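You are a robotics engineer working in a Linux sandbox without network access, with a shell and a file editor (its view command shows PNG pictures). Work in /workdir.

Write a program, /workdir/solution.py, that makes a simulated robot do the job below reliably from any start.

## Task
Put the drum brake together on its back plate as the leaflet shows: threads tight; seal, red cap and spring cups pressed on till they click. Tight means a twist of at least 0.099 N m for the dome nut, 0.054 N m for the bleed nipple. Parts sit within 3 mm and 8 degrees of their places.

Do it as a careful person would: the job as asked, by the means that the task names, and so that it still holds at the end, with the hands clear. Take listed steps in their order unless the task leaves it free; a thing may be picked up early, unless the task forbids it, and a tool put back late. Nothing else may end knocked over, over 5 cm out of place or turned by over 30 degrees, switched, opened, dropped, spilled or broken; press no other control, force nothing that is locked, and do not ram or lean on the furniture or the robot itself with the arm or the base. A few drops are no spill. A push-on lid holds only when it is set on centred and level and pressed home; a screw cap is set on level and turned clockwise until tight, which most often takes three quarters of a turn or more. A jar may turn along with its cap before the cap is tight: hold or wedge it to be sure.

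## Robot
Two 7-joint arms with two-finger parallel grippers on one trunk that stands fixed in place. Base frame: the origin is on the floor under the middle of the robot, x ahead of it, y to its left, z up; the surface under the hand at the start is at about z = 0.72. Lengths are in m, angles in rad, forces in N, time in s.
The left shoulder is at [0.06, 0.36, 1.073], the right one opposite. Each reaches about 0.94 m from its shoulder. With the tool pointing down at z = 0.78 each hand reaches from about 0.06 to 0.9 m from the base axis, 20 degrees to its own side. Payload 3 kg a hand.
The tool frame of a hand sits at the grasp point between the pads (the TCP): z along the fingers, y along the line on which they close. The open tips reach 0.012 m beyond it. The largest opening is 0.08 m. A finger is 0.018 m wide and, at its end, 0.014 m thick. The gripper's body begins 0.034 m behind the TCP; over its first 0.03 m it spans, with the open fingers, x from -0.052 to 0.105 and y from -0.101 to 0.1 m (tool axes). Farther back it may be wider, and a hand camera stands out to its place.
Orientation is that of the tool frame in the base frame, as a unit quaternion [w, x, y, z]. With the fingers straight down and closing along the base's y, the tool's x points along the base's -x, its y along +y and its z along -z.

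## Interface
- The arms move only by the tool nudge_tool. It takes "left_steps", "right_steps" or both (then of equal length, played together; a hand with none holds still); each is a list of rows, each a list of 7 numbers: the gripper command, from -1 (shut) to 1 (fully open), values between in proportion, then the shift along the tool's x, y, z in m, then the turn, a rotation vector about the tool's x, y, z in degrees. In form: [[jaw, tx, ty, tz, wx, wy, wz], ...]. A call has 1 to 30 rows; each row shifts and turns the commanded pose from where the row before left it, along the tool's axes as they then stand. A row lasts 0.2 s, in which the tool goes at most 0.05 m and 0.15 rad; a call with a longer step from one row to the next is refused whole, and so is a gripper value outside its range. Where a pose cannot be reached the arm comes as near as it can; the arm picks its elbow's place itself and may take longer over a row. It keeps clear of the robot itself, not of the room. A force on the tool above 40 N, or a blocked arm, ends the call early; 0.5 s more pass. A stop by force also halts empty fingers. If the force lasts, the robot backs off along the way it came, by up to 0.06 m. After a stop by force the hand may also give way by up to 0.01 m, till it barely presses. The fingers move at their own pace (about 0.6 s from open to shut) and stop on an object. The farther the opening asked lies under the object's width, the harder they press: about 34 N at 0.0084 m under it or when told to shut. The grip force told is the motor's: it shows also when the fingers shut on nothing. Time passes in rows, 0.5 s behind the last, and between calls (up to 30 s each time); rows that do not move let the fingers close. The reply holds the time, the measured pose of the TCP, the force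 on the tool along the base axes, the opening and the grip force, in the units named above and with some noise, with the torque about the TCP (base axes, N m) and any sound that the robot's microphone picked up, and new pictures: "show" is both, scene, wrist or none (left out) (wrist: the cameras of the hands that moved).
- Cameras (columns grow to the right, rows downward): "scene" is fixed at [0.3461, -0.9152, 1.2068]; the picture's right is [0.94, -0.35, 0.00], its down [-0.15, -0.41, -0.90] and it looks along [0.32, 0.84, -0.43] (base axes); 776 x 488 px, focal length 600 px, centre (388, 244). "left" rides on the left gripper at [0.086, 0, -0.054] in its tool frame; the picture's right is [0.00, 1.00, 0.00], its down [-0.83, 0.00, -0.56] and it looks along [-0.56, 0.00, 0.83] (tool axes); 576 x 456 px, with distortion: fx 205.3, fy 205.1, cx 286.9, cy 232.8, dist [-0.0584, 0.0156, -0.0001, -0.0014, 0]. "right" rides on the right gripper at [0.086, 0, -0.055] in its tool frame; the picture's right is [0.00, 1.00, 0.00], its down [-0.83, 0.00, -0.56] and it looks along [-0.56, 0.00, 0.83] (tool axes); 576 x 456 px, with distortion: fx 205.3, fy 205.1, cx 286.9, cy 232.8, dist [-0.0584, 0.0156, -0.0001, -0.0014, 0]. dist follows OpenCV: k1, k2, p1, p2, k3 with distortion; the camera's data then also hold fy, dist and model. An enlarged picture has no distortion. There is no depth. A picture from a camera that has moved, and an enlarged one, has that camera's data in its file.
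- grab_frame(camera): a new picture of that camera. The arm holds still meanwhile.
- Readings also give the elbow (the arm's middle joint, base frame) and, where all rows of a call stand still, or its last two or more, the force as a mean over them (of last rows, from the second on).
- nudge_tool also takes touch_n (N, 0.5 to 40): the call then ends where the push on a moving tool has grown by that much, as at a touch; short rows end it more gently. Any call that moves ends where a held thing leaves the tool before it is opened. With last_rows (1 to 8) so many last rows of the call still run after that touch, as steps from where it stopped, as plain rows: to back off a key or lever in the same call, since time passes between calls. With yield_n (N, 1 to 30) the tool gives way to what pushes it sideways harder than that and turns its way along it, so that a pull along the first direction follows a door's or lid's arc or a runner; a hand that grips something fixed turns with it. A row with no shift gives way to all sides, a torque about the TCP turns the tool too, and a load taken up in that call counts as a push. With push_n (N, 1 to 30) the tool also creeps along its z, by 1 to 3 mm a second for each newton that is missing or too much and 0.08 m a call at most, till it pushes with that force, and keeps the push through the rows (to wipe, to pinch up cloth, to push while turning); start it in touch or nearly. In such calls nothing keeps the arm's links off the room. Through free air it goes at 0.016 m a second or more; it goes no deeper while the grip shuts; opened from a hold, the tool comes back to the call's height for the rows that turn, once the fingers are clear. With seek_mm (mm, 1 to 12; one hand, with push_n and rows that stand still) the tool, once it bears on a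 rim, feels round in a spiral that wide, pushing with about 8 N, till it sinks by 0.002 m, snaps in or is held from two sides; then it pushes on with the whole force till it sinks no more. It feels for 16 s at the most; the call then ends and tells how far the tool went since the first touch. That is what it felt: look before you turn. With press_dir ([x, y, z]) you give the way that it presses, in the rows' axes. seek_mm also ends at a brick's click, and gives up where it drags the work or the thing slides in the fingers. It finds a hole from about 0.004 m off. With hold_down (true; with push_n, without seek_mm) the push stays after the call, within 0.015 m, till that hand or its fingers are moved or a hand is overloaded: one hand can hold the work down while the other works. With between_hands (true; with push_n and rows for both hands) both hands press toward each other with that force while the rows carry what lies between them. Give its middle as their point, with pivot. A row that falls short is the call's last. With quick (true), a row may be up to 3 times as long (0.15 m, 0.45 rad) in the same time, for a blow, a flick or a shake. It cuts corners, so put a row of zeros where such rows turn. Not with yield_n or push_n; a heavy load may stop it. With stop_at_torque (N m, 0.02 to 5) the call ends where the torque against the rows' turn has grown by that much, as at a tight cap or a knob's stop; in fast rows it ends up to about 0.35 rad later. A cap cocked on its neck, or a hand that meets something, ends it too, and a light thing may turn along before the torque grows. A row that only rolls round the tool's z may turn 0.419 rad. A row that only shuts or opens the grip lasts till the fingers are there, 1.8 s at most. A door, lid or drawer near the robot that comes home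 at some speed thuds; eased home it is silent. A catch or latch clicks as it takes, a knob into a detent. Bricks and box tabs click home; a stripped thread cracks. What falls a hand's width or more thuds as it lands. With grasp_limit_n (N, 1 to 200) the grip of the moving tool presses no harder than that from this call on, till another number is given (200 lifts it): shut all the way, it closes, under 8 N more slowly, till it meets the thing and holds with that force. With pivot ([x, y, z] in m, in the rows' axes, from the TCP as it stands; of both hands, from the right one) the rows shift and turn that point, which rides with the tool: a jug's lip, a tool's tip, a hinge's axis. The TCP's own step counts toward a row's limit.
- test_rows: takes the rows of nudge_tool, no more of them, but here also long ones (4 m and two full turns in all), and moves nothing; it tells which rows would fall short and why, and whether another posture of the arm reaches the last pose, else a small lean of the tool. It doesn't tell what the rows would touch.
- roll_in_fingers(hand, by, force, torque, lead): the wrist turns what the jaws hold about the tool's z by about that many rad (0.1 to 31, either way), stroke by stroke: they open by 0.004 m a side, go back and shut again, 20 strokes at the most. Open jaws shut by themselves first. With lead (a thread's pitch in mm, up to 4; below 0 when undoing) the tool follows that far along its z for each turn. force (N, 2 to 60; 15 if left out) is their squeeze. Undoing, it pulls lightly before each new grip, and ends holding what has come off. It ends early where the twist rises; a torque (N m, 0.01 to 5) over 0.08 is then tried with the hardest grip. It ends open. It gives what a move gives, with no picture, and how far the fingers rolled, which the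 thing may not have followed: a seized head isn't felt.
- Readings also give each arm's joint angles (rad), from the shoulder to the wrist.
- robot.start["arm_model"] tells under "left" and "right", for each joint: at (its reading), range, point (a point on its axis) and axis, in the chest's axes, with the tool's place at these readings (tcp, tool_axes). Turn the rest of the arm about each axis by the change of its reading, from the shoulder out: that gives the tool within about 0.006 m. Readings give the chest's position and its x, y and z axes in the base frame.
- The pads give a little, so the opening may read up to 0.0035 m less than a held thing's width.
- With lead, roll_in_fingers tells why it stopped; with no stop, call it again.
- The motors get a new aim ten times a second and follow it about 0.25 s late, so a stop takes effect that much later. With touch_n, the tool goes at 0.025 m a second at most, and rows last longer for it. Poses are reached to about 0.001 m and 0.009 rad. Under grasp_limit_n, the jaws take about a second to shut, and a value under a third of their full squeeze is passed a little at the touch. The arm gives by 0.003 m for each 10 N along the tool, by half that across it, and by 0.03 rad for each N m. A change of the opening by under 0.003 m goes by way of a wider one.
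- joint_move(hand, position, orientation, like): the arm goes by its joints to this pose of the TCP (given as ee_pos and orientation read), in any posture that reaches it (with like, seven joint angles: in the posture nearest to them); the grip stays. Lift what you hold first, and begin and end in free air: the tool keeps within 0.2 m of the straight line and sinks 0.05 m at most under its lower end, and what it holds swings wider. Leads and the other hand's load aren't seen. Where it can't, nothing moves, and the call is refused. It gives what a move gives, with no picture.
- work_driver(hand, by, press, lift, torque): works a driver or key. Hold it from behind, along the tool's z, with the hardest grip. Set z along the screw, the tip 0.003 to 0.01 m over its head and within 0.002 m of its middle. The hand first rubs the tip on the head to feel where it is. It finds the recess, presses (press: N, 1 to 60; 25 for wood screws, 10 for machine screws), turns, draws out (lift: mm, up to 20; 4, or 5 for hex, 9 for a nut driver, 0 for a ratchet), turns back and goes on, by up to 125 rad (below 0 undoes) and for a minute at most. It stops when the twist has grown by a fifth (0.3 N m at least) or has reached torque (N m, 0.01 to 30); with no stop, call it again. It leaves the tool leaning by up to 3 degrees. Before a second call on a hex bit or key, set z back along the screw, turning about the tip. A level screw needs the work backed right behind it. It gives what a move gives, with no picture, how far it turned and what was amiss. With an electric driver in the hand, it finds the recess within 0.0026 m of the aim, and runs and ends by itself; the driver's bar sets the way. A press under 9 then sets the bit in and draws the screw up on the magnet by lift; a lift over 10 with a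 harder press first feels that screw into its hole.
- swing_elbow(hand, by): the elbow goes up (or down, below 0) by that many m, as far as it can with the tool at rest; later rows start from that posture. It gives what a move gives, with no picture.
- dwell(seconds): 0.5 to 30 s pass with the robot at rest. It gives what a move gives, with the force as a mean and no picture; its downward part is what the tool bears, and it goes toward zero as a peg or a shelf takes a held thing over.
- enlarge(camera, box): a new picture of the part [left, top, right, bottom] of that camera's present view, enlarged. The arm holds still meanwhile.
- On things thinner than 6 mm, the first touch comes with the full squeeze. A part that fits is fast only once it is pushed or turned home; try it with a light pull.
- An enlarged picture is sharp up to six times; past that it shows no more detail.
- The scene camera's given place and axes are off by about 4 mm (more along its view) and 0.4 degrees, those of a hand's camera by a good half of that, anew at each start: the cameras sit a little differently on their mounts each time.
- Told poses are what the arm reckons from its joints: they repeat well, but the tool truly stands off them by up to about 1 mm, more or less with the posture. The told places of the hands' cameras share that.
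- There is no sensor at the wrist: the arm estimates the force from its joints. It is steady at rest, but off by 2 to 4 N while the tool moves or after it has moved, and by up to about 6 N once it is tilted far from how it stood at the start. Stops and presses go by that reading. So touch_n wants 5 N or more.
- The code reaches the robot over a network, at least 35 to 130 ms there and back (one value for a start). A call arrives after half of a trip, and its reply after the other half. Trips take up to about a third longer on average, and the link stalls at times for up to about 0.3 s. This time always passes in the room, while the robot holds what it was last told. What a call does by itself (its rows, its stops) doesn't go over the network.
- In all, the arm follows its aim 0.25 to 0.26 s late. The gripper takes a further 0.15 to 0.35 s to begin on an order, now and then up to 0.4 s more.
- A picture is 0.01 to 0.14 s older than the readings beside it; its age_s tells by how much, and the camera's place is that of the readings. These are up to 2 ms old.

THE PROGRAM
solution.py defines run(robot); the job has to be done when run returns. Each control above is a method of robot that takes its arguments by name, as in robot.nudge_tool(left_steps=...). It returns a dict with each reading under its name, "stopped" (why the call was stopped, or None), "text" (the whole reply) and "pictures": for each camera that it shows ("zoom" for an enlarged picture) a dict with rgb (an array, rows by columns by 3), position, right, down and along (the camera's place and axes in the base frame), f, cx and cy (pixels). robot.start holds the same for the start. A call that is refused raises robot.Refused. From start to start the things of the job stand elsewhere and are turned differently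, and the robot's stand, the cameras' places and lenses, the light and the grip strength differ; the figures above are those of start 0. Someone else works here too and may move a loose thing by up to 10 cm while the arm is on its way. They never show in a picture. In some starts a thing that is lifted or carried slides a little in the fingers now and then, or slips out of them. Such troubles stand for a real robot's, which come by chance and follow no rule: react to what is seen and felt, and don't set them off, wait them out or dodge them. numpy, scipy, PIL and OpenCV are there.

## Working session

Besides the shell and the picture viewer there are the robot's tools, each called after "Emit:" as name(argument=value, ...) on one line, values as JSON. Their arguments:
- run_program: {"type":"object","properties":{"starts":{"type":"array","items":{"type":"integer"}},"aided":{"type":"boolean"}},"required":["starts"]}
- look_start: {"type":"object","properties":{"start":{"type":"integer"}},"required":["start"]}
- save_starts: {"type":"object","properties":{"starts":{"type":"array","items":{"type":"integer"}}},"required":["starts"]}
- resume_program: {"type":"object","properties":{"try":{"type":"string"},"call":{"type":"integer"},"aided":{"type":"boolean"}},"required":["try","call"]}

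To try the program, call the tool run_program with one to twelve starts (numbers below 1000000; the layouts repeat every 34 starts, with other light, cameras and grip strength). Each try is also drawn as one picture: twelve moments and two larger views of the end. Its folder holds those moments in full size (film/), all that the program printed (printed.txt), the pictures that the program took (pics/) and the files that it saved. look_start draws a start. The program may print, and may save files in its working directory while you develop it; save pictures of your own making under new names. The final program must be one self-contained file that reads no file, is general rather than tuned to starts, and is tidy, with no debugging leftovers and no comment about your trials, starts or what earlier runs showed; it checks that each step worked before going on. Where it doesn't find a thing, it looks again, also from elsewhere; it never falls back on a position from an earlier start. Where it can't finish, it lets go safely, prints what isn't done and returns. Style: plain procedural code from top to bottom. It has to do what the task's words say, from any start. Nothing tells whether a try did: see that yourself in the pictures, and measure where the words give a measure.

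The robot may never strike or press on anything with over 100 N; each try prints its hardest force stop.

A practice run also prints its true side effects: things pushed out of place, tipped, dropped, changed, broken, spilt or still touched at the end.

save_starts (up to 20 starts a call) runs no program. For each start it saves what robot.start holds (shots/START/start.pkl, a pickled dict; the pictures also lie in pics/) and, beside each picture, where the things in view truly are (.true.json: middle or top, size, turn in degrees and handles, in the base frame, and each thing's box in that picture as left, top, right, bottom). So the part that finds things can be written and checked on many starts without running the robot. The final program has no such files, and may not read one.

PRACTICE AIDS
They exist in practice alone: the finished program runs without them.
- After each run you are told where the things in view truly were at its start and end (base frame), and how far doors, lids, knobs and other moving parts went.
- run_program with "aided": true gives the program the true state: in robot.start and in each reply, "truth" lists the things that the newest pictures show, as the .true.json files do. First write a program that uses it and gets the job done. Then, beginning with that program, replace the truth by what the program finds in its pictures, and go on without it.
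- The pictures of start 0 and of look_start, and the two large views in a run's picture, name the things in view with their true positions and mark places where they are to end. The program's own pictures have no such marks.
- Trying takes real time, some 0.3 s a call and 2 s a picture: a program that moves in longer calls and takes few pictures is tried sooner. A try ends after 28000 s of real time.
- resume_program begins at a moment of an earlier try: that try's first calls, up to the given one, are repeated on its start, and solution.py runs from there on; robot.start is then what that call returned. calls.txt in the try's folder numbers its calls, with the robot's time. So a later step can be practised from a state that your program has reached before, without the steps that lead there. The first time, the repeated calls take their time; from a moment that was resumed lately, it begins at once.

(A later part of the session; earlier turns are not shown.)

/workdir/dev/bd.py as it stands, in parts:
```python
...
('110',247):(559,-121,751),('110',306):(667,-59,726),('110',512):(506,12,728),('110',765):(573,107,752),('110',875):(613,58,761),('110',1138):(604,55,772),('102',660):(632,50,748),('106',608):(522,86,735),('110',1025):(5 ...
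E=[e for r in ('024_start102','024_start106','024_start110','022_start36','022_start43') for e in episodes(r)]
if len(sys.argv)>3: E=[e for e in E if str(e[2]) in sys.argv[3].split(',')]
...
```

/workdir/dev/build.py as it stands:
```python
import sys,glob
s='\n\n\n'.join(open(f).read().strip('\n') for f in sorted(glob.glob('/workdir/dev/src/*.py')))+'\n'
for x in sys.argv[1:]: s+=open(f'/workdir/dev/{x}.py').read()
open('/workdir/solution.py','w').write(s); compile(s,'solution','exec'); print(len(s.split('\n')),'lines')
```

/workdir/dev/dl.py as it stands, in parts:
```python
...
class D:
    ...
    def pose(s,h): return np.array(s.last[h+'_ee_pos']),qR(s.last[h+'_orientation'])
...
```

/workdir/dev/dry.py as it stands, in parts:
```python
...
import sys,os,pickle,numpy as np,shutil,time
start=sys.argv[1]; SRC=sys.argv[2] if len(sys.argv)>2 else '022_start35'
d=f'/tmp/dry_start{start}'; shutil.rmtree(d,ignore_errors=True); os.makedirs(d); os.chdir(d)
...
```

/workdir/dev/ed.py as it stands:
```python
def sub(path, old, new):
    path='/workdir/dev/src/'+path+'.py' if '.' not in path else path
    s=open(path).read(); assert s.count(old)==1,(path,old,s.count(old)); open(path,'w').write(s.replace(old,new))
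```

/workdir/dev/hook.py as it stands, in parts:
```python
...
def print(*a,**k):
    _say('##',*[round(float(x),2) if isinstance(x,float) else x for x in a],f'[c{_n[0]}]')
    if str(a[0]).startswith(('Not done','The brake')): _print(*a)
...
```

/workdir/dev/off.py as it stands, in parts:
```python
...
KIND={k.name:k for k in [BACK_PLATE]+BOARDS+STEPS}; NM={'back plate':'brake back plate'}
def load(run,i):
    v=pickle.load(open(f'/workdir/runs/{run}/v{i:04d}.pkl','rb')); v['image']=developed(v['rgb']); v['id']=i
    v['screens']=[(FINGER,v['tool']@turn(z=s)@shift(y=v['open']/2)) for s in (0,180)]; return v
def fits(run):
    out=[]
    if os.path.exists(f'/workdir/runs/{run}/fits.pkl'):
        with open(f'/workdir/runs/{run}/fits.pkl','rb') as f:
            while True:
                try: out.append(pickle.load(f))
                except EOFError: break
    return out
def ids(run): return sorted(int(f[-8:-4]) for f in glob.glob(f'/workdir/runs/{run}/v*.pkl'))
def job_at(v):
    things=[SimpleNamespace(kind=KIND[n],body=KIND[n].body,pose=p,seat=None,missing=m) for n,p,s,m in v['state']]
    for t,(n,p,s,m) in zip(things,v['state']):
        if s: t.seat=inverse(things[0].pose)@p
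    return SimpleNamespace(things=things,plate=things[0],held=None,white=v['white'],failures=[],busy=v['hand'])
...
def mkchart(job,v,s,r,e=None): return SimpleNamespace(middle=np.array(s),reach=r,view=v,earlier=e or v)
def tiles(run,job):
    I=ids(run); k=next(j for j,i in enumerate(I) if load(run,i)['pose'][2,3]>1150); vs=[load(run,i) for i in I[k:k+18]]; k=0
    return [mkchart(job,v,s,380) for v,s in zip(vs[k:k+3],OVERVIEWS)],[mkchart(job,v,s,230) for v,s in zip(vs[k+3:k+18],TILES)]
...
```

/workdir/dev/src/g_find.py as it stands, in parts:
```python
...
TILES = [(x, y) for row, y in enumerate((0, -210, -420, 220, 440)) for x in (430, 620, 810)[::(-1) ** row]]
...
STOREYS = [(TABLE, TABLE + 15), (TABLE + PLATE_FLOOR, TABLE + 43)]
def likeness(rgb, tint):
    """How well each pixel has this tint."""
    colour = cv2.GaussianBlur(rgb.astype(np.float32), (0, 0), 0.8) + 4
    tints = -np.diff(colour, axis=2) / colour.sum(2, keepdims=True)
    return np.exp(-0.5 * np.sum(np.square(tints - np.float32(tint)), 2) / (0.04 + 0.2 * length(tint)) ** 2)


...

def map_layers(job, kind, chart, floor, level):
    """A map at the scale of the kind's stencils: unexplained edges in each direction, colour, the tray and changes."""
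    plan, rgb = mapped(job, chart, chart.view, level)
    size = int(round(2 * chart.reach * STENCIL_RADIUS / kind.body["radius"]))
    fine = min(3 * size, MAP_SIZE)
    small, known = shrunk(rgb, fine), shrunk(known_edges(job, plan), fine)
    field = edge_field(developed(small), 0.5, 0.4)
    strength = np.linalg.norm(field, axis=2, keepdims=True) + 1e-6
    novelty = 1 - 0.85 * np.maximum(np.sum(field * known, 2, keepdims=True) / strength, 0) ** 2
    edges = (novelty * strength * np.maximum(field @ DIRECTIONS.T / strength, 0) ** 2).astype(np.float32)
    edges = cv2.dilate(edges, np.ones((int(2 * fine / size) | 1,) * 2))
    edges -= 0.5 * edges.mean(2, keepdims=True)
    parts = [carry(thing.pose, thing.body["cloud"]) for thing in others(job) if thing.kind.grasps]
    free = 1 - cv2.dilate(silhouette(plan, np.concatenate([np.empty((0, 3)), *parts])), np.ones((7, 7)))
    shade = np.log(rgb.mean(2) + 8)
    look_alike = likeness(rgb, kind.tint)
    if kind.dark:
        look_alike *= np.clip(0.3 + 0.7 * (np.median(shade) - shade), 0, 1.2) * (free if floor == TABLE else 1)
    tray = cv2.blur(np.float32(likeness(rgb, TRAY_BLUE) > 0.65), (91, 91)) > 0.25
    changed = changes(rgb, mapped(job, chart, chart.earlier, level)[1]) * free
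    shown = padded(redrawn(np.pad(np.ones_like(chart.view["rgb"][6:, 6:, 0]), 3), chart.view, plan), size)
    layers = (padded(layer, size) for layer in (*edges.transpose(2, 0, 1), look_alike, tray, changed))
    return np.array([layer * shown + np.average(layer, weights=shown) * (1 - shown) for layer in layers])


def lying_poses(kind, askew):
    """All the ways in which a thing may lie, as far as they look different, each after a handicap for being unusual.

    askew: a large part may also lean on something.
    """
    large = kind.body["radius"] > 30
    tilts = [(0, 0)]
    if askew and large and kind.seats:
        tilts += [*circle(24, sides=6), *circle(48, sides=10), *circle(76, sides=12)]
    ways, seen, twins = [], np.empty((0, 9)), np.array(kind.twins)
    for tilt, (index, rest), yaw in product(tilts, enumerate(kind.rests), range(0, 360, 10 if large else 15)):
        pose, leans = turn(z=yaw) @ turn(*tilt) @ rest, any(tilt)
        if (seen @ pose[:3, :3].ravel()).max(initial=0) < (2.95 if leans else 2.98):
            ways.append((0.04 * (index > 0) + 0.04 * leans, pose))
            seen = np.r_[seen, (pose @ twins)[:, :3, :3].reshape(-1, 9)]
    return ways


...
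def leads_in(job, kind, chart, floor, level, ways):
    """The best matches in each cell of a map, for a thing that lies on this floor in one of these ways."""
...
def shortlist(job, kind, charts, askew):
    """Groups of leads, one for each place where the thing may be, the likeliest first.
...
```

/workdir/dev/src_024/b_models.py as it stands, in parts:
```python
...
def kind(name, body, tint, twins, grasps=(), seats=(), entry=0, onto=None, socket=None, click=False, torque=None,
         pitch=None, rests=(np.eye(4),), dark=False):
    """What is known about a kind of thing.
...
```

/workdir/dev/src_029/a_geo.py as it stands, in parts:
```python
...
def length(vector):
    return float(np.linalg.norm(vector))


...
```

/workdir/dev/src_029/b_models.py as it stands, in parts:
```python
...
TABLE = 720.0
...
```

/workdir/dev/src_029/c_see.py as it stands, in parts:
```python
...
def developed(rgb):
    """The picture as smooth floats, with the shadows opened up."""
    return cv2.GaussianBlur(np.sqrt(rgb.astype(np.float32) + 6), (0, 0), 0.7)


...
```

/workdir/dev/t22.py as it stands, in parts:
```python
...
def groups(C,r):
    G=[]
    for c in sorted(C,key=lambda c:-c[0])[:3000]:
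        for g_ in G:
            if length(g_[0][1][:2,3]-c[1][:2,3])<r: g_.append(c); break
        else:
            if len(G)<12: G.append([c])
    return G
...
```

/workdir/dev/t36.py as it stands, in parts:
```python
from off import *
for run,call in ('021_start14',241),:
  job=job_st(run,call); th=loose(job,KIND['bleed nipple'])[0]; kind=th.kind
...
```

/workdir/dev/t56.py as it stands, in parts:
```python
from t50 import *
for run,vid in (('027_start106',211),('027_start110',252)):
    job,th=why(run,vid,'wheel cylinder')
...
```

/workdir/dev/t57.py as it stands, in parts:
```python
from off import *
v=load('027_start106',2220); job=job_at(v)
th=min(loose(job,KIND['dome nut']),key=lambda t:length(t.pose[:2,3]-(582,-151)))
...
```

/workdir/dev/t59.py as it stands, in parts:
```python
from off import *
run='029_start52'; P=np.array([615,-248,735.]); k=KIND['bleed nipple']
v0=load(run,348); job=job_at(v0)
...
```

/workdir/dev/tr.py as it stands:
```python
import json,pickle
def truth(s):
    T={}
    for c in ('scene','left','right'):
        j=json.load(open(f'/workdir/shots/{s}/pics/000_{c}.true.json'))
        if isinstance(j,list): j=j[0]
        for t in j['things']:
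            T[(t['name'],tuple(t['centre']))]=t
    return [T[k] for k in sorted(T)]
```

View /workdir/dev/m.png

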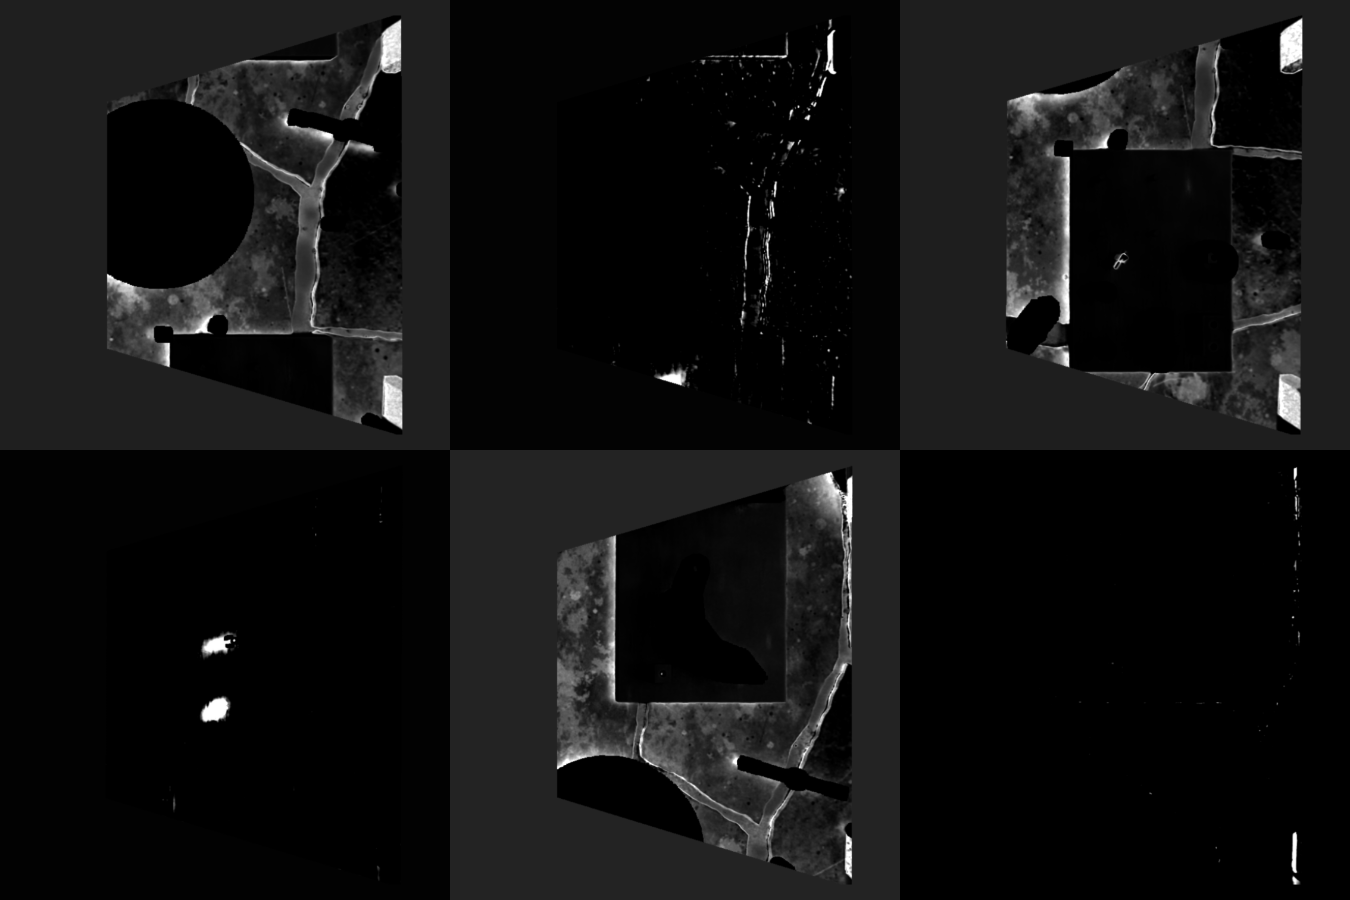

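```bash
cd /workdir/dev; cat > t61.py <<'E'
"""rank of the true nipple lead, before fitting, under variants of the colour cue"""
from off import *
import re,itertools
k=KIND['bleed nipple']
runs=['021_start0','021_start14','021_start5','021_start7','022_start35','022_start36','022_start37','022_start40','022_start43','022_start44','022_start45','022_start46','022_start48','022_start51','022_start53','027_start47','027_start49','027_start50','027_start102','027_start106','027_start110']
cases=[]
for run in runs:
    F=[f for f in fits(run) if f['by']=='find' and f['name']==k.name]
    if not F: continue
    ex=[f for f in fits(run) if f['by']=='examine' and f['name']==k.name]
    job=job_at(load(run,ex[0]['ids'][0])); _,ch=tiles(run,job)
    cases.append((run,job,ch,F[0]['pose'][:3,3],round(F[0]['pose'][2,2],1)))
run='029_start52'; job=job_at(load(run,348)); ov=[i for i in ids(run) if 333<i<375]
cases.append((run,job,[mkchart(job,load(run,i),s,230) for i,s in zip(ov,TILES)],np.array([615,-248,735.]),0))
ov=[i for i in ids(run) if 410<i<450]
cases.append((run+'b',job,[mkchart(job,load(run,i),s,230) for i,s in zip(ov,TILES)],np.array([615,-248,735.]),0))
src=open('src/g_find.py').read(); a=src.index('def map_layers('); ml=src[a:src.index('def lying_poses(')]
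old=ml[ml.index('        look_alike *= np.clip'):ml.index('    tray =')]
V={'now':old,
 'sal':'''        dev = developed(rgb); odd = np.linalg.norm(dev - developed(cv2.medianBlur(rgb, 71)), axis=2)
        look_alike = np.clip(odd / 6, 0, 1) * free\n''',
 'mix':'''        dev = developed(rgb); odd = np.linalg.norm(dev - developed(cv2.medianBlur(rgb, 71)), axis=2)
        look_alike = np.clip(odd / 5, 0, 1.2) * (0.5 + 0.5 * look_alike) * free\n''',
 'busy':'''        dev = developed(rgb); odd = np.abs(dev - developed(cv2.medianBlur(rgb, 71))).mean(2)
        look_alike = np.clip(cv2.dilate(odd, np.ones((3, 3))) / 4 - 0.2, 0, 1.3) * (0.6 + 0.4 * look_alike) * free\n'''}
ways=lying_poses(k,False)
for run,job,ch,P,up in cases[int(sys.argv[1])::2]:
    out=[]
    for name,code in V.items():
        exec(ml.replace(old,code),G)
        L=sorted((l for c in ch for l in leads_in(job,k,c,*STOREYS[0],ways)),key=lambda l:-l.score); groups=[]
        for l in L:
            if all(length(l.pose[:2,3]-g.pose[:2,3])>9 for g in groups): groups.append(l)
            if len(groups)>80: break
        hit=[n for n,g in enumerate(groups) if length(g.pose[:2,3]-P[:2])<12]; miss=[g for g in groups if length(g.pose[:2,3]-P[:2])>20]
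        out.append(f'{name} {hit[0] if hit else 99:2d} {groups[hit[0]].score-miss[0].score if hit else -9:+.2f}')
    print(run,P.round(),up,' | '.join(out),flush=True)
E
export OMP_NUM_THREADS=1; (timeout 560 python3 t61.py 0 > r0.txt 2>&1 & timeout 560 python3 t61.py 1 > r1.txt 2>&1; wait); cat r0.txt r1.txt
```

```text
021_start0 [ 448. -385.  732.] 1.0 now  0 +0.08 | sal  0 +0.05 | mix  0 +0.08 | busy  0 +0.13
021_start5 [ 547. -135.  741.] 1.0 now  0 +0.08 | sal  0 +0.05 | mix  0 +0.03 | busy  0 +0.08
022_start35 [ 508. -116.  732.] 1.0 now  0 +0.05 | sal  0 +0.09 | mix  0 +0.11 | busy  0 +0.19
022_start43 [ 705. -230.  732.] 1.0 now  0 +0.01 | sal  2 -0.04 | mix  1 -0.03 | busy  0 +0.06
022_start48 [593. -83. 726.] -0.0 now 24 -0.09 | sal  5 -0.11 | mix  8 -0.10 | busy  3 -0.03
021_start14 [593. -83. 726.] -0.0 now  3 -0.02 | sal  2 -0.03 | mix  1 -0.01 | busy  0 +0.05
021_start7 [ 764. -293.  732.] 1.0 now 12 -0.18 | sal  3 -0.08 | mix  1 -0.02 | busy  8 -0.08
022_start36 [ 669. -330.  741.] 1.0 now  0 +0.02 | sal  0 +0.12 | mix  0 +0.14 | busy  0 +0.12
022_start44 [ 449. -260.  732.] 1.0 now 10 -0.10 | sal  1 -0.02 | mix  0 +0.05 | busy  0 +0.03
022_start51 [ 501. -239.  732.] 1.0 now  0 +0.06 | sal  0 +0.04 | mix  0 +0.10 | busy  0 +0.12
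```

```bash
cd /workdir/dev; sed -i "s/for run,job,ch,P,up in cases\[int(sys.argv\[1\])::2\]/del V['sal']\nfor run,job,ch,P,up in cases[::-1][int(sys.argv[1]):-10:2]/" t61.py; export OMP_NUM_THREADS=1; (timeout 570 python3 t61.py 0 > r2.txt 2>&1 & timeout 570 python3 t61.py 1 > r3.txt 2>&1; wait); cat r2.txt r3.txt
```

```text
029_start52b [ 615. -248.  735.] 0 now 23 -0.12 | mix  3 -0.08 | busy  1 -0.03
027_start110 [ 727. -342.  732.] 1.0 now  0 +0.02 | mix  0 +0.08 | busy  0 +0.14
027_start102 [ 448. -385.  732.] 1.0 now  0 +0.13 | mix  0 +0.08 | busy  0 +0.12
027_start49 [ 740. -243.  732.] 1.0 now 11 -0.08 | mix  1 -0.02 | busy  0 +0.11
029_start52 [ 615. -248.  735.] 0 now 99 -9.00 | mix 11 -0.11 | busy 15 -0.12
027_start106 [ 575. -333.  741.] 1.0 now  0 +0.04 | mix  0 +0.00 | busy  0 +0.06
027_start50 [ 616. -246.  741.] 1.0 now  0 +0.04 | mix  0 +0.01 | busy  4 -0.04
027_start47 [ 674. -301.  732.] 1.0 now  0 +0.02 | mix  0 +0.10 | busy  0 +0.14
```

```bash
cd /workdir/dev; python3 - <<'E'
from ed import sub
sub('g_find','''    shade = np.log(rgb.mean(2) + 8)
    look_alike = likeness(rgb, kind.tint)
    if kind.dark:
        look_alike *= np.clip(0.3 + 0.7 * (np.median(shade) - shade), 0, 1.2) * (free if floor == TABLE else 1)
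''','''    look_alike = looks_like(kind, rgb) * (free if kind.finish and floor == TABLE else 1)
''')
sub('g_find','''def mapped(job,''','''def looks_like(kind, rgb):
    """How well each pixel of a map suits this kind; a shiny thing mirrors any colour, but stands out from around it."""
    colour = likeness(rgb, kind.tint)
    if kind.finish == "dark":
        shade = np.log(rgb.mean(2) + 8)
        return colour * np.clip(0.3 + 0.7 * (np.median(shade) - shade), 0, 1.2)
    if kind.finish == "shiny":
        contrast = abs(developed(rgb) - developed(cv2.medianBlur(rgb, 71))).mean(2)
        return (0.6 + 0.4 * colour) * np.clip(cv2.dilate(contrast, np.ones((3, 3))) / 4 - 0.2, 0, 1.3)
    return colour


def mapped(job,''')
sub('b_models','dark=False):','finish=None):')
sub('b_models','tint, dark: its colour.','tint, finish: its looks.')
sub('b_models','(0, 83, 180)], dark=True','(0, 83, 180)], finish="dark"')
sub('b_models','ENDS_AND_SIDE[:2], dark=True','ENDS_AND_SIDE[:2], finish="shiny"')
E
python3 lint.py | grep -v top; cat > t62.py <<'E'
"""final rank after fitting for nipple and cylinder"""
from off import *
cases=[]
for run,name in [(r,'bleed nipple') for r in ('021_start7','027_start50','022_start48')]+[(r,'wheel cylinder') for r in ('022_start44','027_start49','022_start35')]:
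    k=KIND[name]; F=[f for f in fits(run) if f['by']=='find' and f['name']==k.name]; ex=[f for f in fits(run) if f['by']=='examine' and f['name']==k.name]
    job=job_at(load(run,ex[0]['ids'][0])); cases.append((run,k,job,tiles(run,job)[1],F[0]['pose'][:3,3]))
run='029_start52'; job=job_at(load(run,348)); ov=[i for i in ids(run) if 333<i<375]
cases.append((run,KIND['bleed nipple'],job,[mkchart(job,load(run,i),s,230) for i,s in zip(ov,TILES)],np.array([615,-248,735.])))
for run,k,job,ch,P in cases[int(sys.argv[1])::2]:
    t=time.time(); gs=shortlist(job,k,ch,False); hit=[n for n,g in enumerate(gs) if length(g[0].pose[:2,3]-P[:2])<15]
    print(run,k.name,hit,[round(g[0].score,2) for g in gs[:4]],f'{time.time()-t:.0f}s',flush=True)
E
export OMP_NUM_THREADS=1; python3 t62.py 0 & python3 t62.py 1; wait
```

```text
unused in new_kind {'torque', 'rests', 'click', 'entry', 'name', 'pitch', 'grasps', 'twins', 'tint', 'body', 'dark', 'socket', 'seats', 'onto'}
shadows in new_kind {'grasps'}
027_start50 bleed nipple [0] [np.float64(1.25), np.float64(1.09), np.float64(1.03), np.float64(0.99)] 28s
021_start7 bleed nipple [0, 1, 4, 11] [np.float64(1.06), np.float64(1.03), np.float64(1.02), np.float64(0.95)] 31s
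022_start44 wheel cylinder [0] [np.float64(1.33), np.float64(0.71), np.float64(0.71), np.float64(0.68)] 14s
022_start35 wheel cylinder [0] [np.float64(1.29), np.float64(0.74), np.float64(0.7), np.float64(0.69)] 11s
022_start48 bleed nipple [0, 4] [np.float64(1.14), np.float64(1.04), np.float64(1.04), np.float64(1.02)] 24s
027_start49 wheel cylinder [0] [np.float64(1.4), np.float64(0.79), np.float64(0.77), np.float64(0.76)] 17s
029_start52 bleed nipple [0, 8] [np.float64(0.97), np.float64(0.96), np.float64(0.93), np.float64(0.93)] 30s
```

```bash
cd /workdir/dev; python3 build.py hook; python3 lint.py | grep -v top; python3 dry.py 35 | tail -3 | cut -c1-300 & python3 dry.py 102 | tail -2; wait; grep -c CRASH /tmp/dry_start*/log.txt; rm -rf ../runs/010_* ../runs/023_* ../runs/018_* ../runs/019_*; df -h /workdir | tail -1
```

```text
2083 lines
unused in new_kind {'pitch', 'onto', 'twins', 'seats', 'grasps', 'tint', 'torque', 'name', 'click', 'socket', 'finish', 'entry', 'rests', 'body'}
shadows in new_kind {'grasps'}
== hub seal [ 826. -261.  726.] [c144] == wheel cylinder [700. -56. 742.] [c168] == bleed nipple [ 508. -116.  732.] [c189] == dust cap [ 708. -363.  727.] [c228] == brake shoe [609. 373. 744.] [c252] == brake shoe [608. 497. 744.] [c274] == anchor link [ 655. -283.  740.] [c295] == dome nut [486.  
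The brake is put together.
18s
The brake is put together.
49s
/tmp/dry_start102/log.txt:0
/tmp/dry_start35/log.txt:0
/dev/vda        252G   11G   71G  13% /
```

Emit:
run_program(starts=[20,21,22,23,24,25,26,27,28])

```text
start 20: the program ran to its end; ended at 2076 s after 907 calls; force stops 1, the hardest at 40 N; side effects: none; picture: runs/030_start20/film.png
truly, at the start (base frame, m): brake back plate middle [0.714, -0.071, 0.75], turned 75.0 degrees; brake shoe middle [0.557, 0.323, 0.744], turned 90.0 degrees; steady spring middle [0.469, -0.093, 0.727], turned -178.0 degrees; brake shoe middle [0.558, 0.231, 0.744], turned -90.0 degrees; steady spring middle [0.492, -0.257, 0.736], turned 115.0 degrees; adjuster strut middle [0.545, 0.114, 0.743], turned 17.0 degrees; anchor link middle [0.562, -0.463, 0.741], turned -90.0 degrees; wheel cylinder middle [0.634, -0.536, 0.745], turned 87.0 degrees; dome nut middle [0.569, -0.035, 0.728], turned 62.0 degrees; spring cup middle [0.502, -0.411, 0.739], turned -90.0 degrees; dome nut middle [0.373, -0.128, 0.728], turned 71.0 degrees; spring cup middle [0.502, -0.473, 0.739], turned -90.0 degrees; bleed nipple middle [0.757, -0.34, 0.731], turned 162.0 degrees; dust cap middle [0.476, -0.376, 0.736], turned -109.0 degrees; hub seal middle [0.536, -0.098, 0.726], turned -29.0 degrees; spring board middle [0.562, -0.38, 0.729], turned -90.0 degrees
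truly, at the end (base frame, m): brake back plate middle [0.656, -0.023, 0.75], turned 75.0 degrees; brake shoe middle [0.647, -0.068, 0.757], turned -105.0 degrees; steady spring middle [0.64, -0.086, 0.766], turned -174.0 degrees; brake shoe middle [0.671, 0.021, 0.757], turned 75.0 degrees; steady spring middle [0.674, 0.042, 0.766], turned 126.0 degrees; adjuster strut middle [0.624, -0.013, 0.763], turned 74.0 degrees; anchor link middle [0.717, -0.04, 0.761], turned 75.0 degrees; wheel cylinder middle [0.594, -0.007, 0.756], turned 73.0 degrees; dome nut middle [0.712, -0.06, 0.771], turned -90.0 degrees; spring cup middle [0.639, -0.087, 0.777], turned -48.0 degrees; dome nut middle [0.722, -0.019, 0.771], turned -93.0 degrees; spring cup middle [0.673, 0.04, 0.777], turned -44.0 degrees; bleed nipple middle [0.594, -0.007, 0.785], turned -23.0 degrees; dust cap middle [0.594, -0.007, 0.794], turned -81.0 degrees; hub seal middle [0.656, -0.023, 0.753], turned -27.0 degrees; spring board middle [0.562, -0.38, 0.729], turned -90.0 degrees
The brake is put together.

start 21: the program ran to its end; ended at 1611 s after 770 calls; force stops 0; side effects: none; picture: runs/030_start21/film.png
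truly, at the start (base frame, m): brake back plate middle [0.693, -0.016, 0.75], turned -17.0 degrees; brake shoe middle [0.605, 0.368, 0.744], turned 90.0 degrees; steady spring middle [0.674, -0.275, 0.736], turned -10.0 degrees; brake shoe middle [0.605, 0.276, 0.744], turned -90.0 degrees; steady spring middle [0.67, -0.318, 0.736], turned 82.0 degrees; adjuster strut middle [0.494, 0.251, 0.729], turned 90.0 degrees; anchor link middle [0.605, -0.383, 0.741], turned -90.0 degrees; wheel cylinder middle [0.727, -0.436, 0.742], turned -69.0 degrees; dome nut middle [0.402, -0.336, 0.728], turned 57.0 degrees; spring cup middle [0.545, -0.331, 0.739], turned -90.0 degrees; dome nut middle [0.534, -0.114, 0.728], turned 27.0 degrees; spring cup middle [0.545, -0.393, 0.739], turned -90.0 degrees; bleed nipple middle [0.496, -0.369, 0.731], turned 43.0 degrees; dust cap middle [0.434, -0.189, 0.727], turned 166.0 degrees; hub seal middle [0.495, 0.009, 0.726], turned -67.0 degrees; spring board middle [0.605, -0.3, 0.729], turned -90.0 degrees
truly, at the end (base frame, m): brake back plate middle [0.636, -0.014, 0.75], turned -18.0 degrees; brake shoe middle [0.592, -0.003, 0.757], turned 162.0 degrees; steady spring middle [0.574, 0.006, 0.766], turned 88.0 degrees; brake shoe middle [0.679, -0.032, 0.757], turned -18.0 degrees; steady spring middle [0.699, -0.035, 0.766], turned -12.0 degrees; adjuster strut middle [0.647, 0.018, 0.763], turned -18.0 degrees; anchor link middle [0.617, -0.075, 0.761], turned -18.0 degrees; wheel cylinder middle [0.655, 0.046, 0.756], turned -19.0 degrees; dome nut middle [0.636, -0.081, 0.771], turned -67.0 degrees; spring cup middle [0.573, 0.006, 0.777], turned -65.0 degrees; dome nut middle [0.596, -0.068, 0.771], turned -126.0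 degrees; spring cup middle [0.698, -0.034, 0.777], turned -63.0 degrees; bleed nipple middle [0.655, 0.046, 0.785], turned -56.0 degrees; dust cap middle [0.655, 0.046, 0.794], turned -167.0 degrees; hub seal middle [0.636, -0.014, 0.753], turned -88.0 degrees; spring board middle [0.605, -0.3, 0.729], turned -90.0 degrees
The brake is put together.

start 22: the program ran to its end; ended at 1631 s after 629 calls; force stops 0; side effects: none; picture: runs/030_start22/film.png
truly, at the start (base frame, m): brake back plate middle [0.688, -0.094, 0.75], turned -83.0 degrees; brake shoe middle [0.598, 0.339, 0.744], turned 96.0 degrees; steady spring middle [0.49, -0.211, 0.727], turned 129.0 degrees; brake shoe middle [0.608, 0.248, 0.744], turned -84.0 degrees; steady spring middle [0.523, -0.108, 0.727], turned 161.0 degrees; adjuster strut middle [0.596, 0.12, 0.738], turned -82.0 degrees; anchor link middle [0.655, -0.433, 0.741], turned -90.0 degrees; wheel cylinder middle [0.799, -0.365, 0.742], turned -10.0 degrees; dome nut middle [0.787, -0.319, 0.728], turned -119.0 degrees; spring cup middle [0.595, -0.381, 0.739], turned -90.0 degrees; dome nut middle [0.686, -0.331, 0.737], turned -128.0 degrees; spring cup middle [0.595, -0.443, 0.739], turned -90.0 degrees; bleed nipple middle [0.565, -0.505, 0.731], turned -89.0 degrees; dust cap middle [0.571, -0.277, 0.736], turned -38.0 degrees; hub seal middle [0.506, -0.055, 0.726], turned 165.0 degrees; shoe board middle [0.607, 0.252, 0.731], turned -84.0 degrees
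truly, at the end (base frame, m): brake back plate middle [0.651, -0.048, 0.75], turned -85.0 degrees; brake shoe middle [0.644, -0.002, 0.757], turned 96.0 degrees; steady spring middle [0.49, -0.211, 0.727], turned 129.0 degrees; brake shoe middle [0.653, -0.094, 0.757], turned -85.0 degrees; steady spring middle [0.523, -0.108, 0.727], turned 161.0 degrees; adjuster strut middle [0.595, 0.12, 0.737], turned -82.0 degrees; anchor link middle [0.617, -0.37, 0.731], turned -90.0 degrees; wheel cylinder middle [0.715, -0.042, 0.756], turned 93.0 degrees; dome nut middle [0.787, -0.319, 0.728], turned -119.0 degrees; spring cup middle [0.595, -0.381, 0.739], turned -90.0 degrees; dome nut middle [0.686, -0.331, 0.737], turned -128.0 degrees; spring cup middle [0.595, -0.443, 0.739], turned -90.0 degrees; bleed nipple middle [0.715, -0.042, 0.785], turned 118.0 degrees; dust cap middle [0.715, -0.042, 0.794], turned -24.0 degrees; hub seal middle [0.651, -0.048, 0.753], turned -162.0 degrees; spring board middle [0.655, -0.35, 0.729], turned -90.0 degrees
Not done: anchor link, dome nut, dome nut, adjuster strut, steady spring, steady spring, spring cup, spring cup.

start 23: the program ran to its end; ended at 1750 s after 826 calls; force stops 0; side effects: none; picture: runs/030_start23/film.png
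truly, at the start (base frame, m): brake back plate middle [0.666, -0.001, 0.75], turned -82.0 degrees; brake shoe middle [0.556, 0.385, 0.744], turned 96.0 degrees; steady spring middle [0.679, -0.308, 0.736], turned -70.0 degrees; brake shoe middle [0.565, 0.293, 0.744], turned -84.0 degrees; steady spring middle [0.459, -0.304, 0.727], turned 61.0 degrees; adjuster strut middle [0.576, 0.189, 0.746], turned 6.0 degrees; anchor link middle [0.605, -0.383, 0.741], turned -90.0 degrees; wheel cylinder middle [0.468, -0.399, 0.742], turned -107.0 degrees; dome nut middle [0.676, -0.465, 0.728], turned 142.0 degrees; spring cup middle [0.545, -0.331, 0.739], turned -90.0 degrees; dome nut middle [0.648, -0.414, 0.737], turned 175.0 degrees; spring cup middle [0.545, -0.393, 0.739], turned -90.0 degrees; bleed nipple middle [0.446, -0.149, 0.731], turned -9.0 degrees; dust cap middle [0.568, -0.138, 0.727], turned -145.0 degrees; hub seal middle [0.512, -0.086, 0.726], turned -7.0 degrees; shoe board middle [0.565, 0.297, 0.731], turned -84.0 degrees
truly, at the end (base frame, m): brake back plate middle [0.638, 0.0, 0.75], turned -82.0 degrees; brake shoe middle [0.628, 0.045, 0.757], turned 98.0 degrees; steady spring middle [0.628, 0.067, 0.766], turned -84.0 degrees; brake shoe middle [0.641, -0.046, 0.757], turned -82.0 degrees; steady spring middle [0.647, -0.066, 0.766], turned 108.0 degrees; adjuster strut middle [0.671, 0.004, 0.763], turned 98.0 degrees; anchor link middle [0.575, -0.009, 0.761], turned -83.0 degrees; wheel cylinder middle [0.701, 0.01, 0.756], turned -84.0 degrees; dome nut middle [0.578, -0.03, 0.771], turned 48.0 degrees; spring cup middle [0.628, 0.066, 0.777], turned -25.0 degrees; dome nut middle [0.572, 0.012, 0.771], turned 51.0 degrees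; spring cup middle [0.647, -0.065, 0.777], turned -70.0 degrees; bleed nipple middle [0.701, 0.01, 0.785], turned 120.0 degrees; dust cap middle [0.701, 0.01, 0.794], turned -119.0 degrees; hub seal middle [0.638, 0.0, 0.753], turned 2.0 degrees; shoe board middle [0.564, 0.297, 0.731], turned -84.0 degrees
The brake is put together.

start 24: the program ran to its end; ended at 2509 s after 1067 calls; force stops 0; side effects: none; picture: runs/030_start24/film.png
truly, at the start (base frame, m): brake back plate middle [0.675, 0.049, 0.75], turned -89.0 degrees; brake shoe middle [0.646, 0.454, 0.744], turned 82.0 degrees; steady spring middle [0.538, 0.006, 0.727], turned -142.0 degrees; brake shoe middle [0.633, 0.363, 0.744], turned -98.0 degrees; steady spring middle [0.759, -0.234, 0.727], turned -93.0 degrees; adjuster strut middle [0.568, 0.294, 0.74], turned -32.0 degrees; anchor link middle [0.655, -0.283, 0.741], turned -90.0 degrees; wheel cylinder middle [0.707, -0.354, 0.733], turned -56.0 degrees; dome nut middle [0.582, -0.174, 0.737], turned -175.0 degrees; spring cup middle [0.595, -0.231, 0.739], turned -90.0 degrees; dome nut middle [0.85, 0.01, 0.728], turned -84.0 degrees; spring cup middle [0.595, -0.293, 0.739], turned -90.0 degrees; bleed nipple middle [0.655, -0.366, 0.726], turned 119.0 degrees; dust cap middle [0.389, -0.148, 0.727], turned 7.0 degrees; hub seal middle [0.512, -0.112, 0.726], turned 99.0 degrees; spring board middle [0.655, -0.2, 0.729], turned -90.0 degrees
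truly, at the end (base frame, m): brake back plate middle [0.657, 0.044, 0.75], turned -90.0 degrees; brake shoe middle [0.655, 0.089, 0.757], turned 89.0 degrees; steady spring middle [0.657, 0.11, 0.766], turned 133.0 degrees; brake shoe middle [0.654, -0.003, 0.757], turned -91.0 degrees; steady spring middle [0.658, -0.022, 0.766], turned -3.0 degrees; adjuster strut middle [0.691, 0.042, 0.763], turned -91.0 degrees; anchor link middle [0.594, 0.044, 0.761], turned -91.0 degrees; wheel cylinder middle [0.721, 0.043, 0.756], turned 90.0 degrees; dome nut middle [0.594, 0.065, 0.771], turned 109.0 degrees; spring cup middle [0.657, 0.11, 0.777], turned -59.0 degrees; dome nut middle [0.594, 0.023, 0.771], turned -134.0 degrees; spring cup middle [0.657, -0.022, 0.777], turned -105.0 degrees; bleed nipple middle [0.721, 0.043, 0.785], turned 53.0 degrees; dust cap middle [0.721, 0.043, 0.794], turned 26.0 degrees; hub seal middle [0.657, 0.044, 0.753], turned 121.0 degrees; shoe board middle [0.634, 0.367, 0.731], turned -98.0 degrees
truly, parts that move: ball stud turns from 0 (shut) to 22 (open) degrees: -0 at the start, -0 to -0 on the way, -0 at the end
The brake is put together.

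start 25: the program ran to its end; ended at 1615 s after 766 calls; force stops 0; side effects: none; picture: runs/030_start25/film.png
truly, at the start (base frame, m): brake back plate middle [0.654, -0.078, 0.75], turned -90.0 degrees; brake shoe middle [0.598, 0.333, 0.744], turned 81.0 degrees; steady spring middle [0.709, -0.263, 0.727], turned -159.0 degrees; brake shoe middle [0.512, 0.215, 0.738], turned -125.0 degrees; steady spring middle [0.51, -0.1, 0.727], turned 176.0 degrees; adjuster strut middle [0.499, 0.053, 0.729], turned 172.0 degrees; anchor link middle [0.605, -0.433, 0.741], turned -90.0 degrees; wheel cylinder middle [0.686, -0.5, 0.742], turned 65.0 degrees; dome nut middle [0.644, -0.308, 0.737], turned -165.0 degrees; spring cup middle [0.545, -0.381, 0.739], turned -90.0 degrees; dome nut middle [0.384, -0.429, 0.728], turned -46.0 degrees; spring cup middle [0.545, -0.443, 0.739], turned -90.0 degrees; bleed nipple middle [0.637, -0.215, 0.731], turned -115.0 degrees; dust cap middle [0.808, -0.137, 0.727], turned -114.0 degrees; hub seal middle [0.418, -0.156, 0.726], turned 81.0 degrees; spring board middle [0.605, -0.35, 0.729], turned -90.0 degrees
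truly, at the end (base frame, m): brake back plate middle [0.626, -0.06, 0.75], turned -90.0 degrees; brake shoe middle [0.624, -0.015, 0.757], turned 89.0 degrees; steady spring middle [0.626, -0.128, 0.766], turned -77.0 degrees; brake shoe middle [0.623, -0.106, 0.757], turned -90.0 degrees; steady spring middle [0.626, 0.007, 0.766], turned -123.0 degrees; adjuster strut middle [0.66, -0.061, 0.763], turned 90.0 degrees; anchor link middle [0.563, -0.06, 0.761], turned -90.0 degrees; wheel cylinder middle [0.69, -0.06, 0.756], turned 89.0 degrees; dome nut middle [0.563, -0.039, 0.771], turned 104.0 degrees; spring cup middle [0.626, 0.006, 0.777], turned -54.0 degrees; dome nut middle [0.563, -0.081, 0.771], turned -137.0 degrees; spring cup middle [0.626, -0.126, 0.777], turned -66.0 degrees; bleed nipple middle [0.69, -0.06, 0.785], turned -7.0 degrees; dust cap middle [0.69, -0.06, 0.794], turned -90.0 degrees; hub seal middle [0.626, -0.06, 0.753], turned 82.0 degrees; spring board middle [0.605, -0.35, 0.729], turned -90.0 degrees
The brake is put together.

start 26: the program ran to its end; ended at 1754 s after 799 calls; force stops 0; side effects: none; picture: runs/030_start26/film.png
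truly, at the start (base frame, m): brake back plate middle [0.744, 0.127, 0.75], turned 70.0 degrees; brake shoe middle [0.605, 0.518, 0.744], turned 90.0 degrees; steady spring middle [0.473, -0.179, 0.727], turned 6.0 degrees; brake shoe middle [0.605, 0.426, 0.744], turned -90.0 degrees; steady spring middle [0.593, -0.027, 0.736], turned -134.0 degrees; adjuster strut middle [0.503, 0.304, 0.732], turned 147.0 degrees; anchor link middle [0.605, -0.233, 0.741], turned -90.0 degrees; wheel cylinder middle [0.739, -0.059, 0.742], turned -44.0 degrees; dome nut middle [0.514, 0.216, 0.728], turned -90.0 degrees; spring cup middle [0.545, -0.181, 0.739], turned -90.0 degrees; dome nut middle [0.587, -0.307, 0.728], turned -160.0 degrees; spring cup middle [0.545, -0.243, 0.739], turned -90.0 degrees; bleed nipple middle [0.676, -0.18, 0.74], turned 6.0 degrees; dust cap middle [0.531, -0.148, 0.736], turned 12.0 degrees; hub seal middle [0.562, 0.049, 0.726], turned -109.0 degrees; shoe board middle [0.605, 0.43, 0.731], turned -90.0 degrees
truly, at the end (base frame, m): brake back plate middle [0.577, 0.099, 0.75], turned 70.0 degrees; brake shoe middle [0.563, 0.056, 0.757], turned -111.0 degrees; steady spring middle [0.599, 0.161, 0.766], turned 0.0 degrees; brake shoe middle [0.596, 0.142, 0.757], turned 69.0 degrees; steady spring middle [0.553, 0.036, 0.766], turned -147.0 degrees; adjuster strut middle [0.546, 0.113, 0.763], turned -110.0 degrees; anchor link middle [0.636, 0.078, 0.761], turned 69.0 degrees; wheel cylinder middle [0.517, 0.122, 0.756], turned -111.0 degrees; dome nut middle [0.628, 0.058, 0.771], turned 144.0 degrees; spring cup middle [0.554, 0.037, 0.777], turned -81.0 degrees; dome nut middle [0.643, 0.097, 0.771], turned 24.0 degrees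; spring cup middle [0.599, 0.161, 0.777], turned -59.0 degrees; bleed nipple middle [0.517, 0.122, 0.785], turned 152.0 degrees; dust cap middle [0.517, 0.122, 0.794], turned 105.0 degrees; hub seal middle [0.577, 0.099, 0.753], turned -118.0 degrees; shoe board middle [0.605, 0.43, 0.731], turned -90.0 degrees
The brake is put together.

start 27: the program ran to its end; ended at 1725 s after 807 calls; force stops 0; side effects: none; picture: runs/030_start27/film.png
truly, at the start (base frame, m): brake back plate middle [0.805, -0.054, 0.75], turned 86.0 degrees; brake shoe middle [0.648, 0.342, 0.744], turned 95.0 degrees; steady spring middle [0.624, -0.548, 0.727], turned 158.0 degrees; brake shoe middle [0.655, 0.25, 0.744], turned -85.0 degrees; steady spring middle [0.75, -0.56, 0.727], turned 75.0 degrees; adjuster strut middle [0.625, 0.026, 0.731], turned 120.0 degrees; anchor link middle [0.691, -0.422, 0.741], turned -87.0 degrees; wheel cylinder middle [0.568, -0.452, 0.742], turned 133.0 degrees; dome nut middle [0.665, -0.183, 0.728], turned -153.0 degrees; spring cup middle [0.628, -0.373, 0.739], turned -87.0 degrees; dome nut middle [0.818, -0.367, 0.728], turned -131.0 degrees; spring cup middle [0.631, -0.435, 0.739], turned -87.0 degrees; bleed nipple middle [0.556, -0.388, 0.731], turned -27.0 degrees; dust cap middle [0.796, -0.532, 0.727], turned -7.0 degrees; hub seal middle [0.652, -0.127, 0.726], turned -98.0 degrees; shoe board middle [0.655, 0.254, 0.731], turned -85.0 degrees
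truly, at the end (base frame, m): brake back plate middle [0.637, -0.016, 0.75], turned 85.0 degrees; brake shoe middle [0.635, -0.061, 0.757], turned -96.0 degrees; steady spring middle [0.631, -0.081, 0.766], turned -140.0 degrees; brake shoe middle [0.645, 0.03, 0.757], turned 84.0 degrees; steady spring middle [0.644, 0.05, 0.766], turned 130.0 degrees; adjuster strut middle [0.603, -0.012, 0.763], turned -96.0 degrees; anchor link middle [0.7, -0.022, 0.761], turned 84.0 degrees; wheel cylinder middle [0.573, -0.01, 0.756], turned -97.0 degrees; dome nut middle [0.698, -0.043, 0.771], turned 37.0 degrees; spring cup middle [0.631, -0.082, 0.777], turned -44.0 degrees; dome nut middle [0.702, -0.001, 0.771], turned 97.0 degrees; spring cup middle [0.643, 0.049, 0.777], turned -32.0 degrees; bleed nipple middle [0.573, -0.01, 0.785], turned 167.0 degrees; dust cap middle [0.573, -0.01, 0.794], turned 48.0 degrees; hub seal middle [0.637, -0.016, 0.753], turned -93.0 degrees; spring board middle [0.687, -0.339, 0.729], turned -87.0 degrees
The brake is put together.

start 28: the program ran to its end; ended at 1841 s after 809 calls; force stops 0; side effects: none; picture: runs/030_start28/film.png
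truly, at the start (base frame, m): brake back plate middle [0.55, -0.002, 0.75], turned -8.0 degrees; brake shoe middle [0.643, 0.399, 0.744], turned 86.0 degrees; steady spring middle [0.645, -0.143, 0.727], turned 127.0 degrees; brake shoe middle [0.602, 0.279, 0.744], turned -113.0 degrees; steady spring middle [0.721, -0.105, 0.727], turned 11.0 degrees; adjuster strut middle [0.595, 0.181, 0.74], turned 175.0 degrees; anchor link middle [0.655, -0.383, 0.741], turned -90.0 degrees; wheel cylinder middle [0.536, -0.36, 0.742], turned 146.0 degrees; dome nut middle [0.447, -0.361, 0.728], turned 106.0 degrees; spring cup middle [0.595, -0.331, 0.739], turned -90.0 degrees; dome nut middle [0.534, -0.413, 0.728], turned -3.0 degrees; spring cup middle [0.595, -0.393, 0.739], turned -90.0 degrees; bleed nipple middle [0.802, -0.181, 0.731], turned -158.0 degrees; dust cap middle [0.813, -0.121, 0.727], turned -150.0 degrees; hub seal middle [0.826, -0.328, 0.726], turned 71.0 degrees; shoe board middle [0.636, 0.312, 0.731], turned -94.0 degrees
truly, at the end (base frame, m): brake back plate middle [0.55, -0.002, 0.75], turned -8.0 degrees; brake shoe middle [0.505, 0.002, 0.757], turned 172.0 degrees; steady spring middle [0.484, 0.006, 0.766], turned -138.0 degrees; brake shoe middle [0.596, -0.011, 0.757], turned -8.0 degrees; steady spring middle [0.614, -0.011, 0.766], turned -68.0 degrees; adjuster strut middle [0.556, 0.032, 0.763], turned 172.0 degrees; anchor link middle [0.542, -0.065, 0.761], turned -8.0 degrees; wheel cylinder middle [0.559, 0.062, 0.756], turned -9.0 degrees; dome nut middle [0.521, -0.062, 0.771], turned -54.0 degrees; spring cup middle [0.485, 0.007, 0.777], turned -63.0 degrees; dome nut middle [0.562, -0.067, 0.771], turned -120.0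 degrees; spring cup middle [0.615, -0.011, 0.777], turned -66.0 degrees; bleed nipple middle [0.559, 0.062, 0.785], turned 15.0 degrees; dust cap middle [0.559, 0.062, 0.794], turned -81.0 degrees; hub seal middle [0.55, -0.002, 0.753], turned 90.0 degrees; shoe board middle [0.636, 0.312, 0.731], turned -94.0 degrees
The brake is put together.
```

```bash
cd /workdir/runs; for s in 20 21 22 23 24 25 26 27 28; do echo "--- $s"; grep -E "^##" 030_start$s/log.txt | grep -v "^## ==" | cut -c4-130; done; echo; grep -n "== anchor link" 030_start22/log.txt
```

```text
--- 20
restand? dome nut [c265]
restood True 3s [c284]
Setback: the adjuster strut has slipped out. [c784]
The brake is put together. [c907]
end cpu 1045s sim 2076s
--- 21
Setback: the steady spring is not on its seat. [c691]
The brake is put together. [c770]
end cpu 482s sim 1611s
--- 22
Setback: the anchor link has slipped out. [c375]
restand? anchor link [c390]
restood False 0s [c390]
draw_out anchor link [c390]
restand? anchor link [c403]
restood False 0s [c403]
draw_out anchor link [c403]
Setback: the anchor link cannot be got at. [c403]
restand? anchor link [c410]
restood False 0s [c410]
draw_out anchor link [c410]
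Setback: the anchor link cannot be got at. [c410]
restand? anchor link [c417]
restood False 0s [c417]
draw_out anchor link [c417]
Setback: the anchor link cannot be got at. [c417]
restand? anchor link [c591]
restood False 0s [c591]
draw_out anchor link [c591]
Setback: the anchor link cannot be got at. [c591]
restand? anchor link [c601]
restood False 0s [c601]
draw_out anchor link [c601]
Setback: the anchor link cannot be got at. [c601]
restand? anchor link [c627]
restood False 0s [c627]
draw_out anchor link [c627]
Setback: the anchor link cannot be got at. [c627]
Not done: anchor link, dome nut, dome nut, adjuster strut, steady spring, steady spring, spring cup, spring cup. [c629]
end cpu 795s sim 1631s
--- 23
Setback: the grip on the hub seal is not right. [c161]
Setback: the wheel cylinder is not where it should be. [c202]
restand? wheel cylinder [c222]
restood True 2s [c243]
The brake is put together. [c826]
end cpu 495s sim 1750s
--- 24
restand? wheel cylinder [c430]
restood False 0s [c430]
draw_out wheel cylinder [c430]
restand? wheel cylinder [c444]
restood True 2s [c464]
restand? bleed nipple [c488]
restood False 23s [c488]
restand? adjuster strut [c920]
restood True 2s [c941]
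Setback: the steady spring is not on its seat. [c987]
The brake is put together. [c1067]
end cpu 919s sim 2509s
--- 25
restand? adjuster strut [c617]
restood True 2s [c639]
The brake is put together. [c766]
end cpu 481s sim 1615s
--- 26
restand? hub seal [c141]
restood True 1s [c160]
Setback: the dust cap is not where it should be. [c340]
The brake is put together. [c799]
end cpu 491s sim 1754s
--- 27
restand? adjuster strut [c136]
restood True 1s [c154]
restand? hub seal [c154]
restood True 1s [c173]
Setback: the hub seal is not where it should be. [c187]
Setback: the brake shoe has slipped out. [c420]
The brake is put together. [c807]
end cpu 480s sim 1725s
--- 28
The brake is put together. [c809]
end cpu 593s sim 1841s

372:## == anchor link [ 656. -434.  741.] [c364]
400:## == anchor link [ 644. -372.  731.] [c390]
428:## == anchor link [ 617. -371.  731.] [c410]
440:## == anchor link [ 618. -371.  731.] [c417]
570:## == anchor link [ 618. -371.  731.] [c591]
585:## == anchor link [ 617. -371.  731.] [c601]
613:## == anchor link [ 618. -371.  731.] [c627]
```

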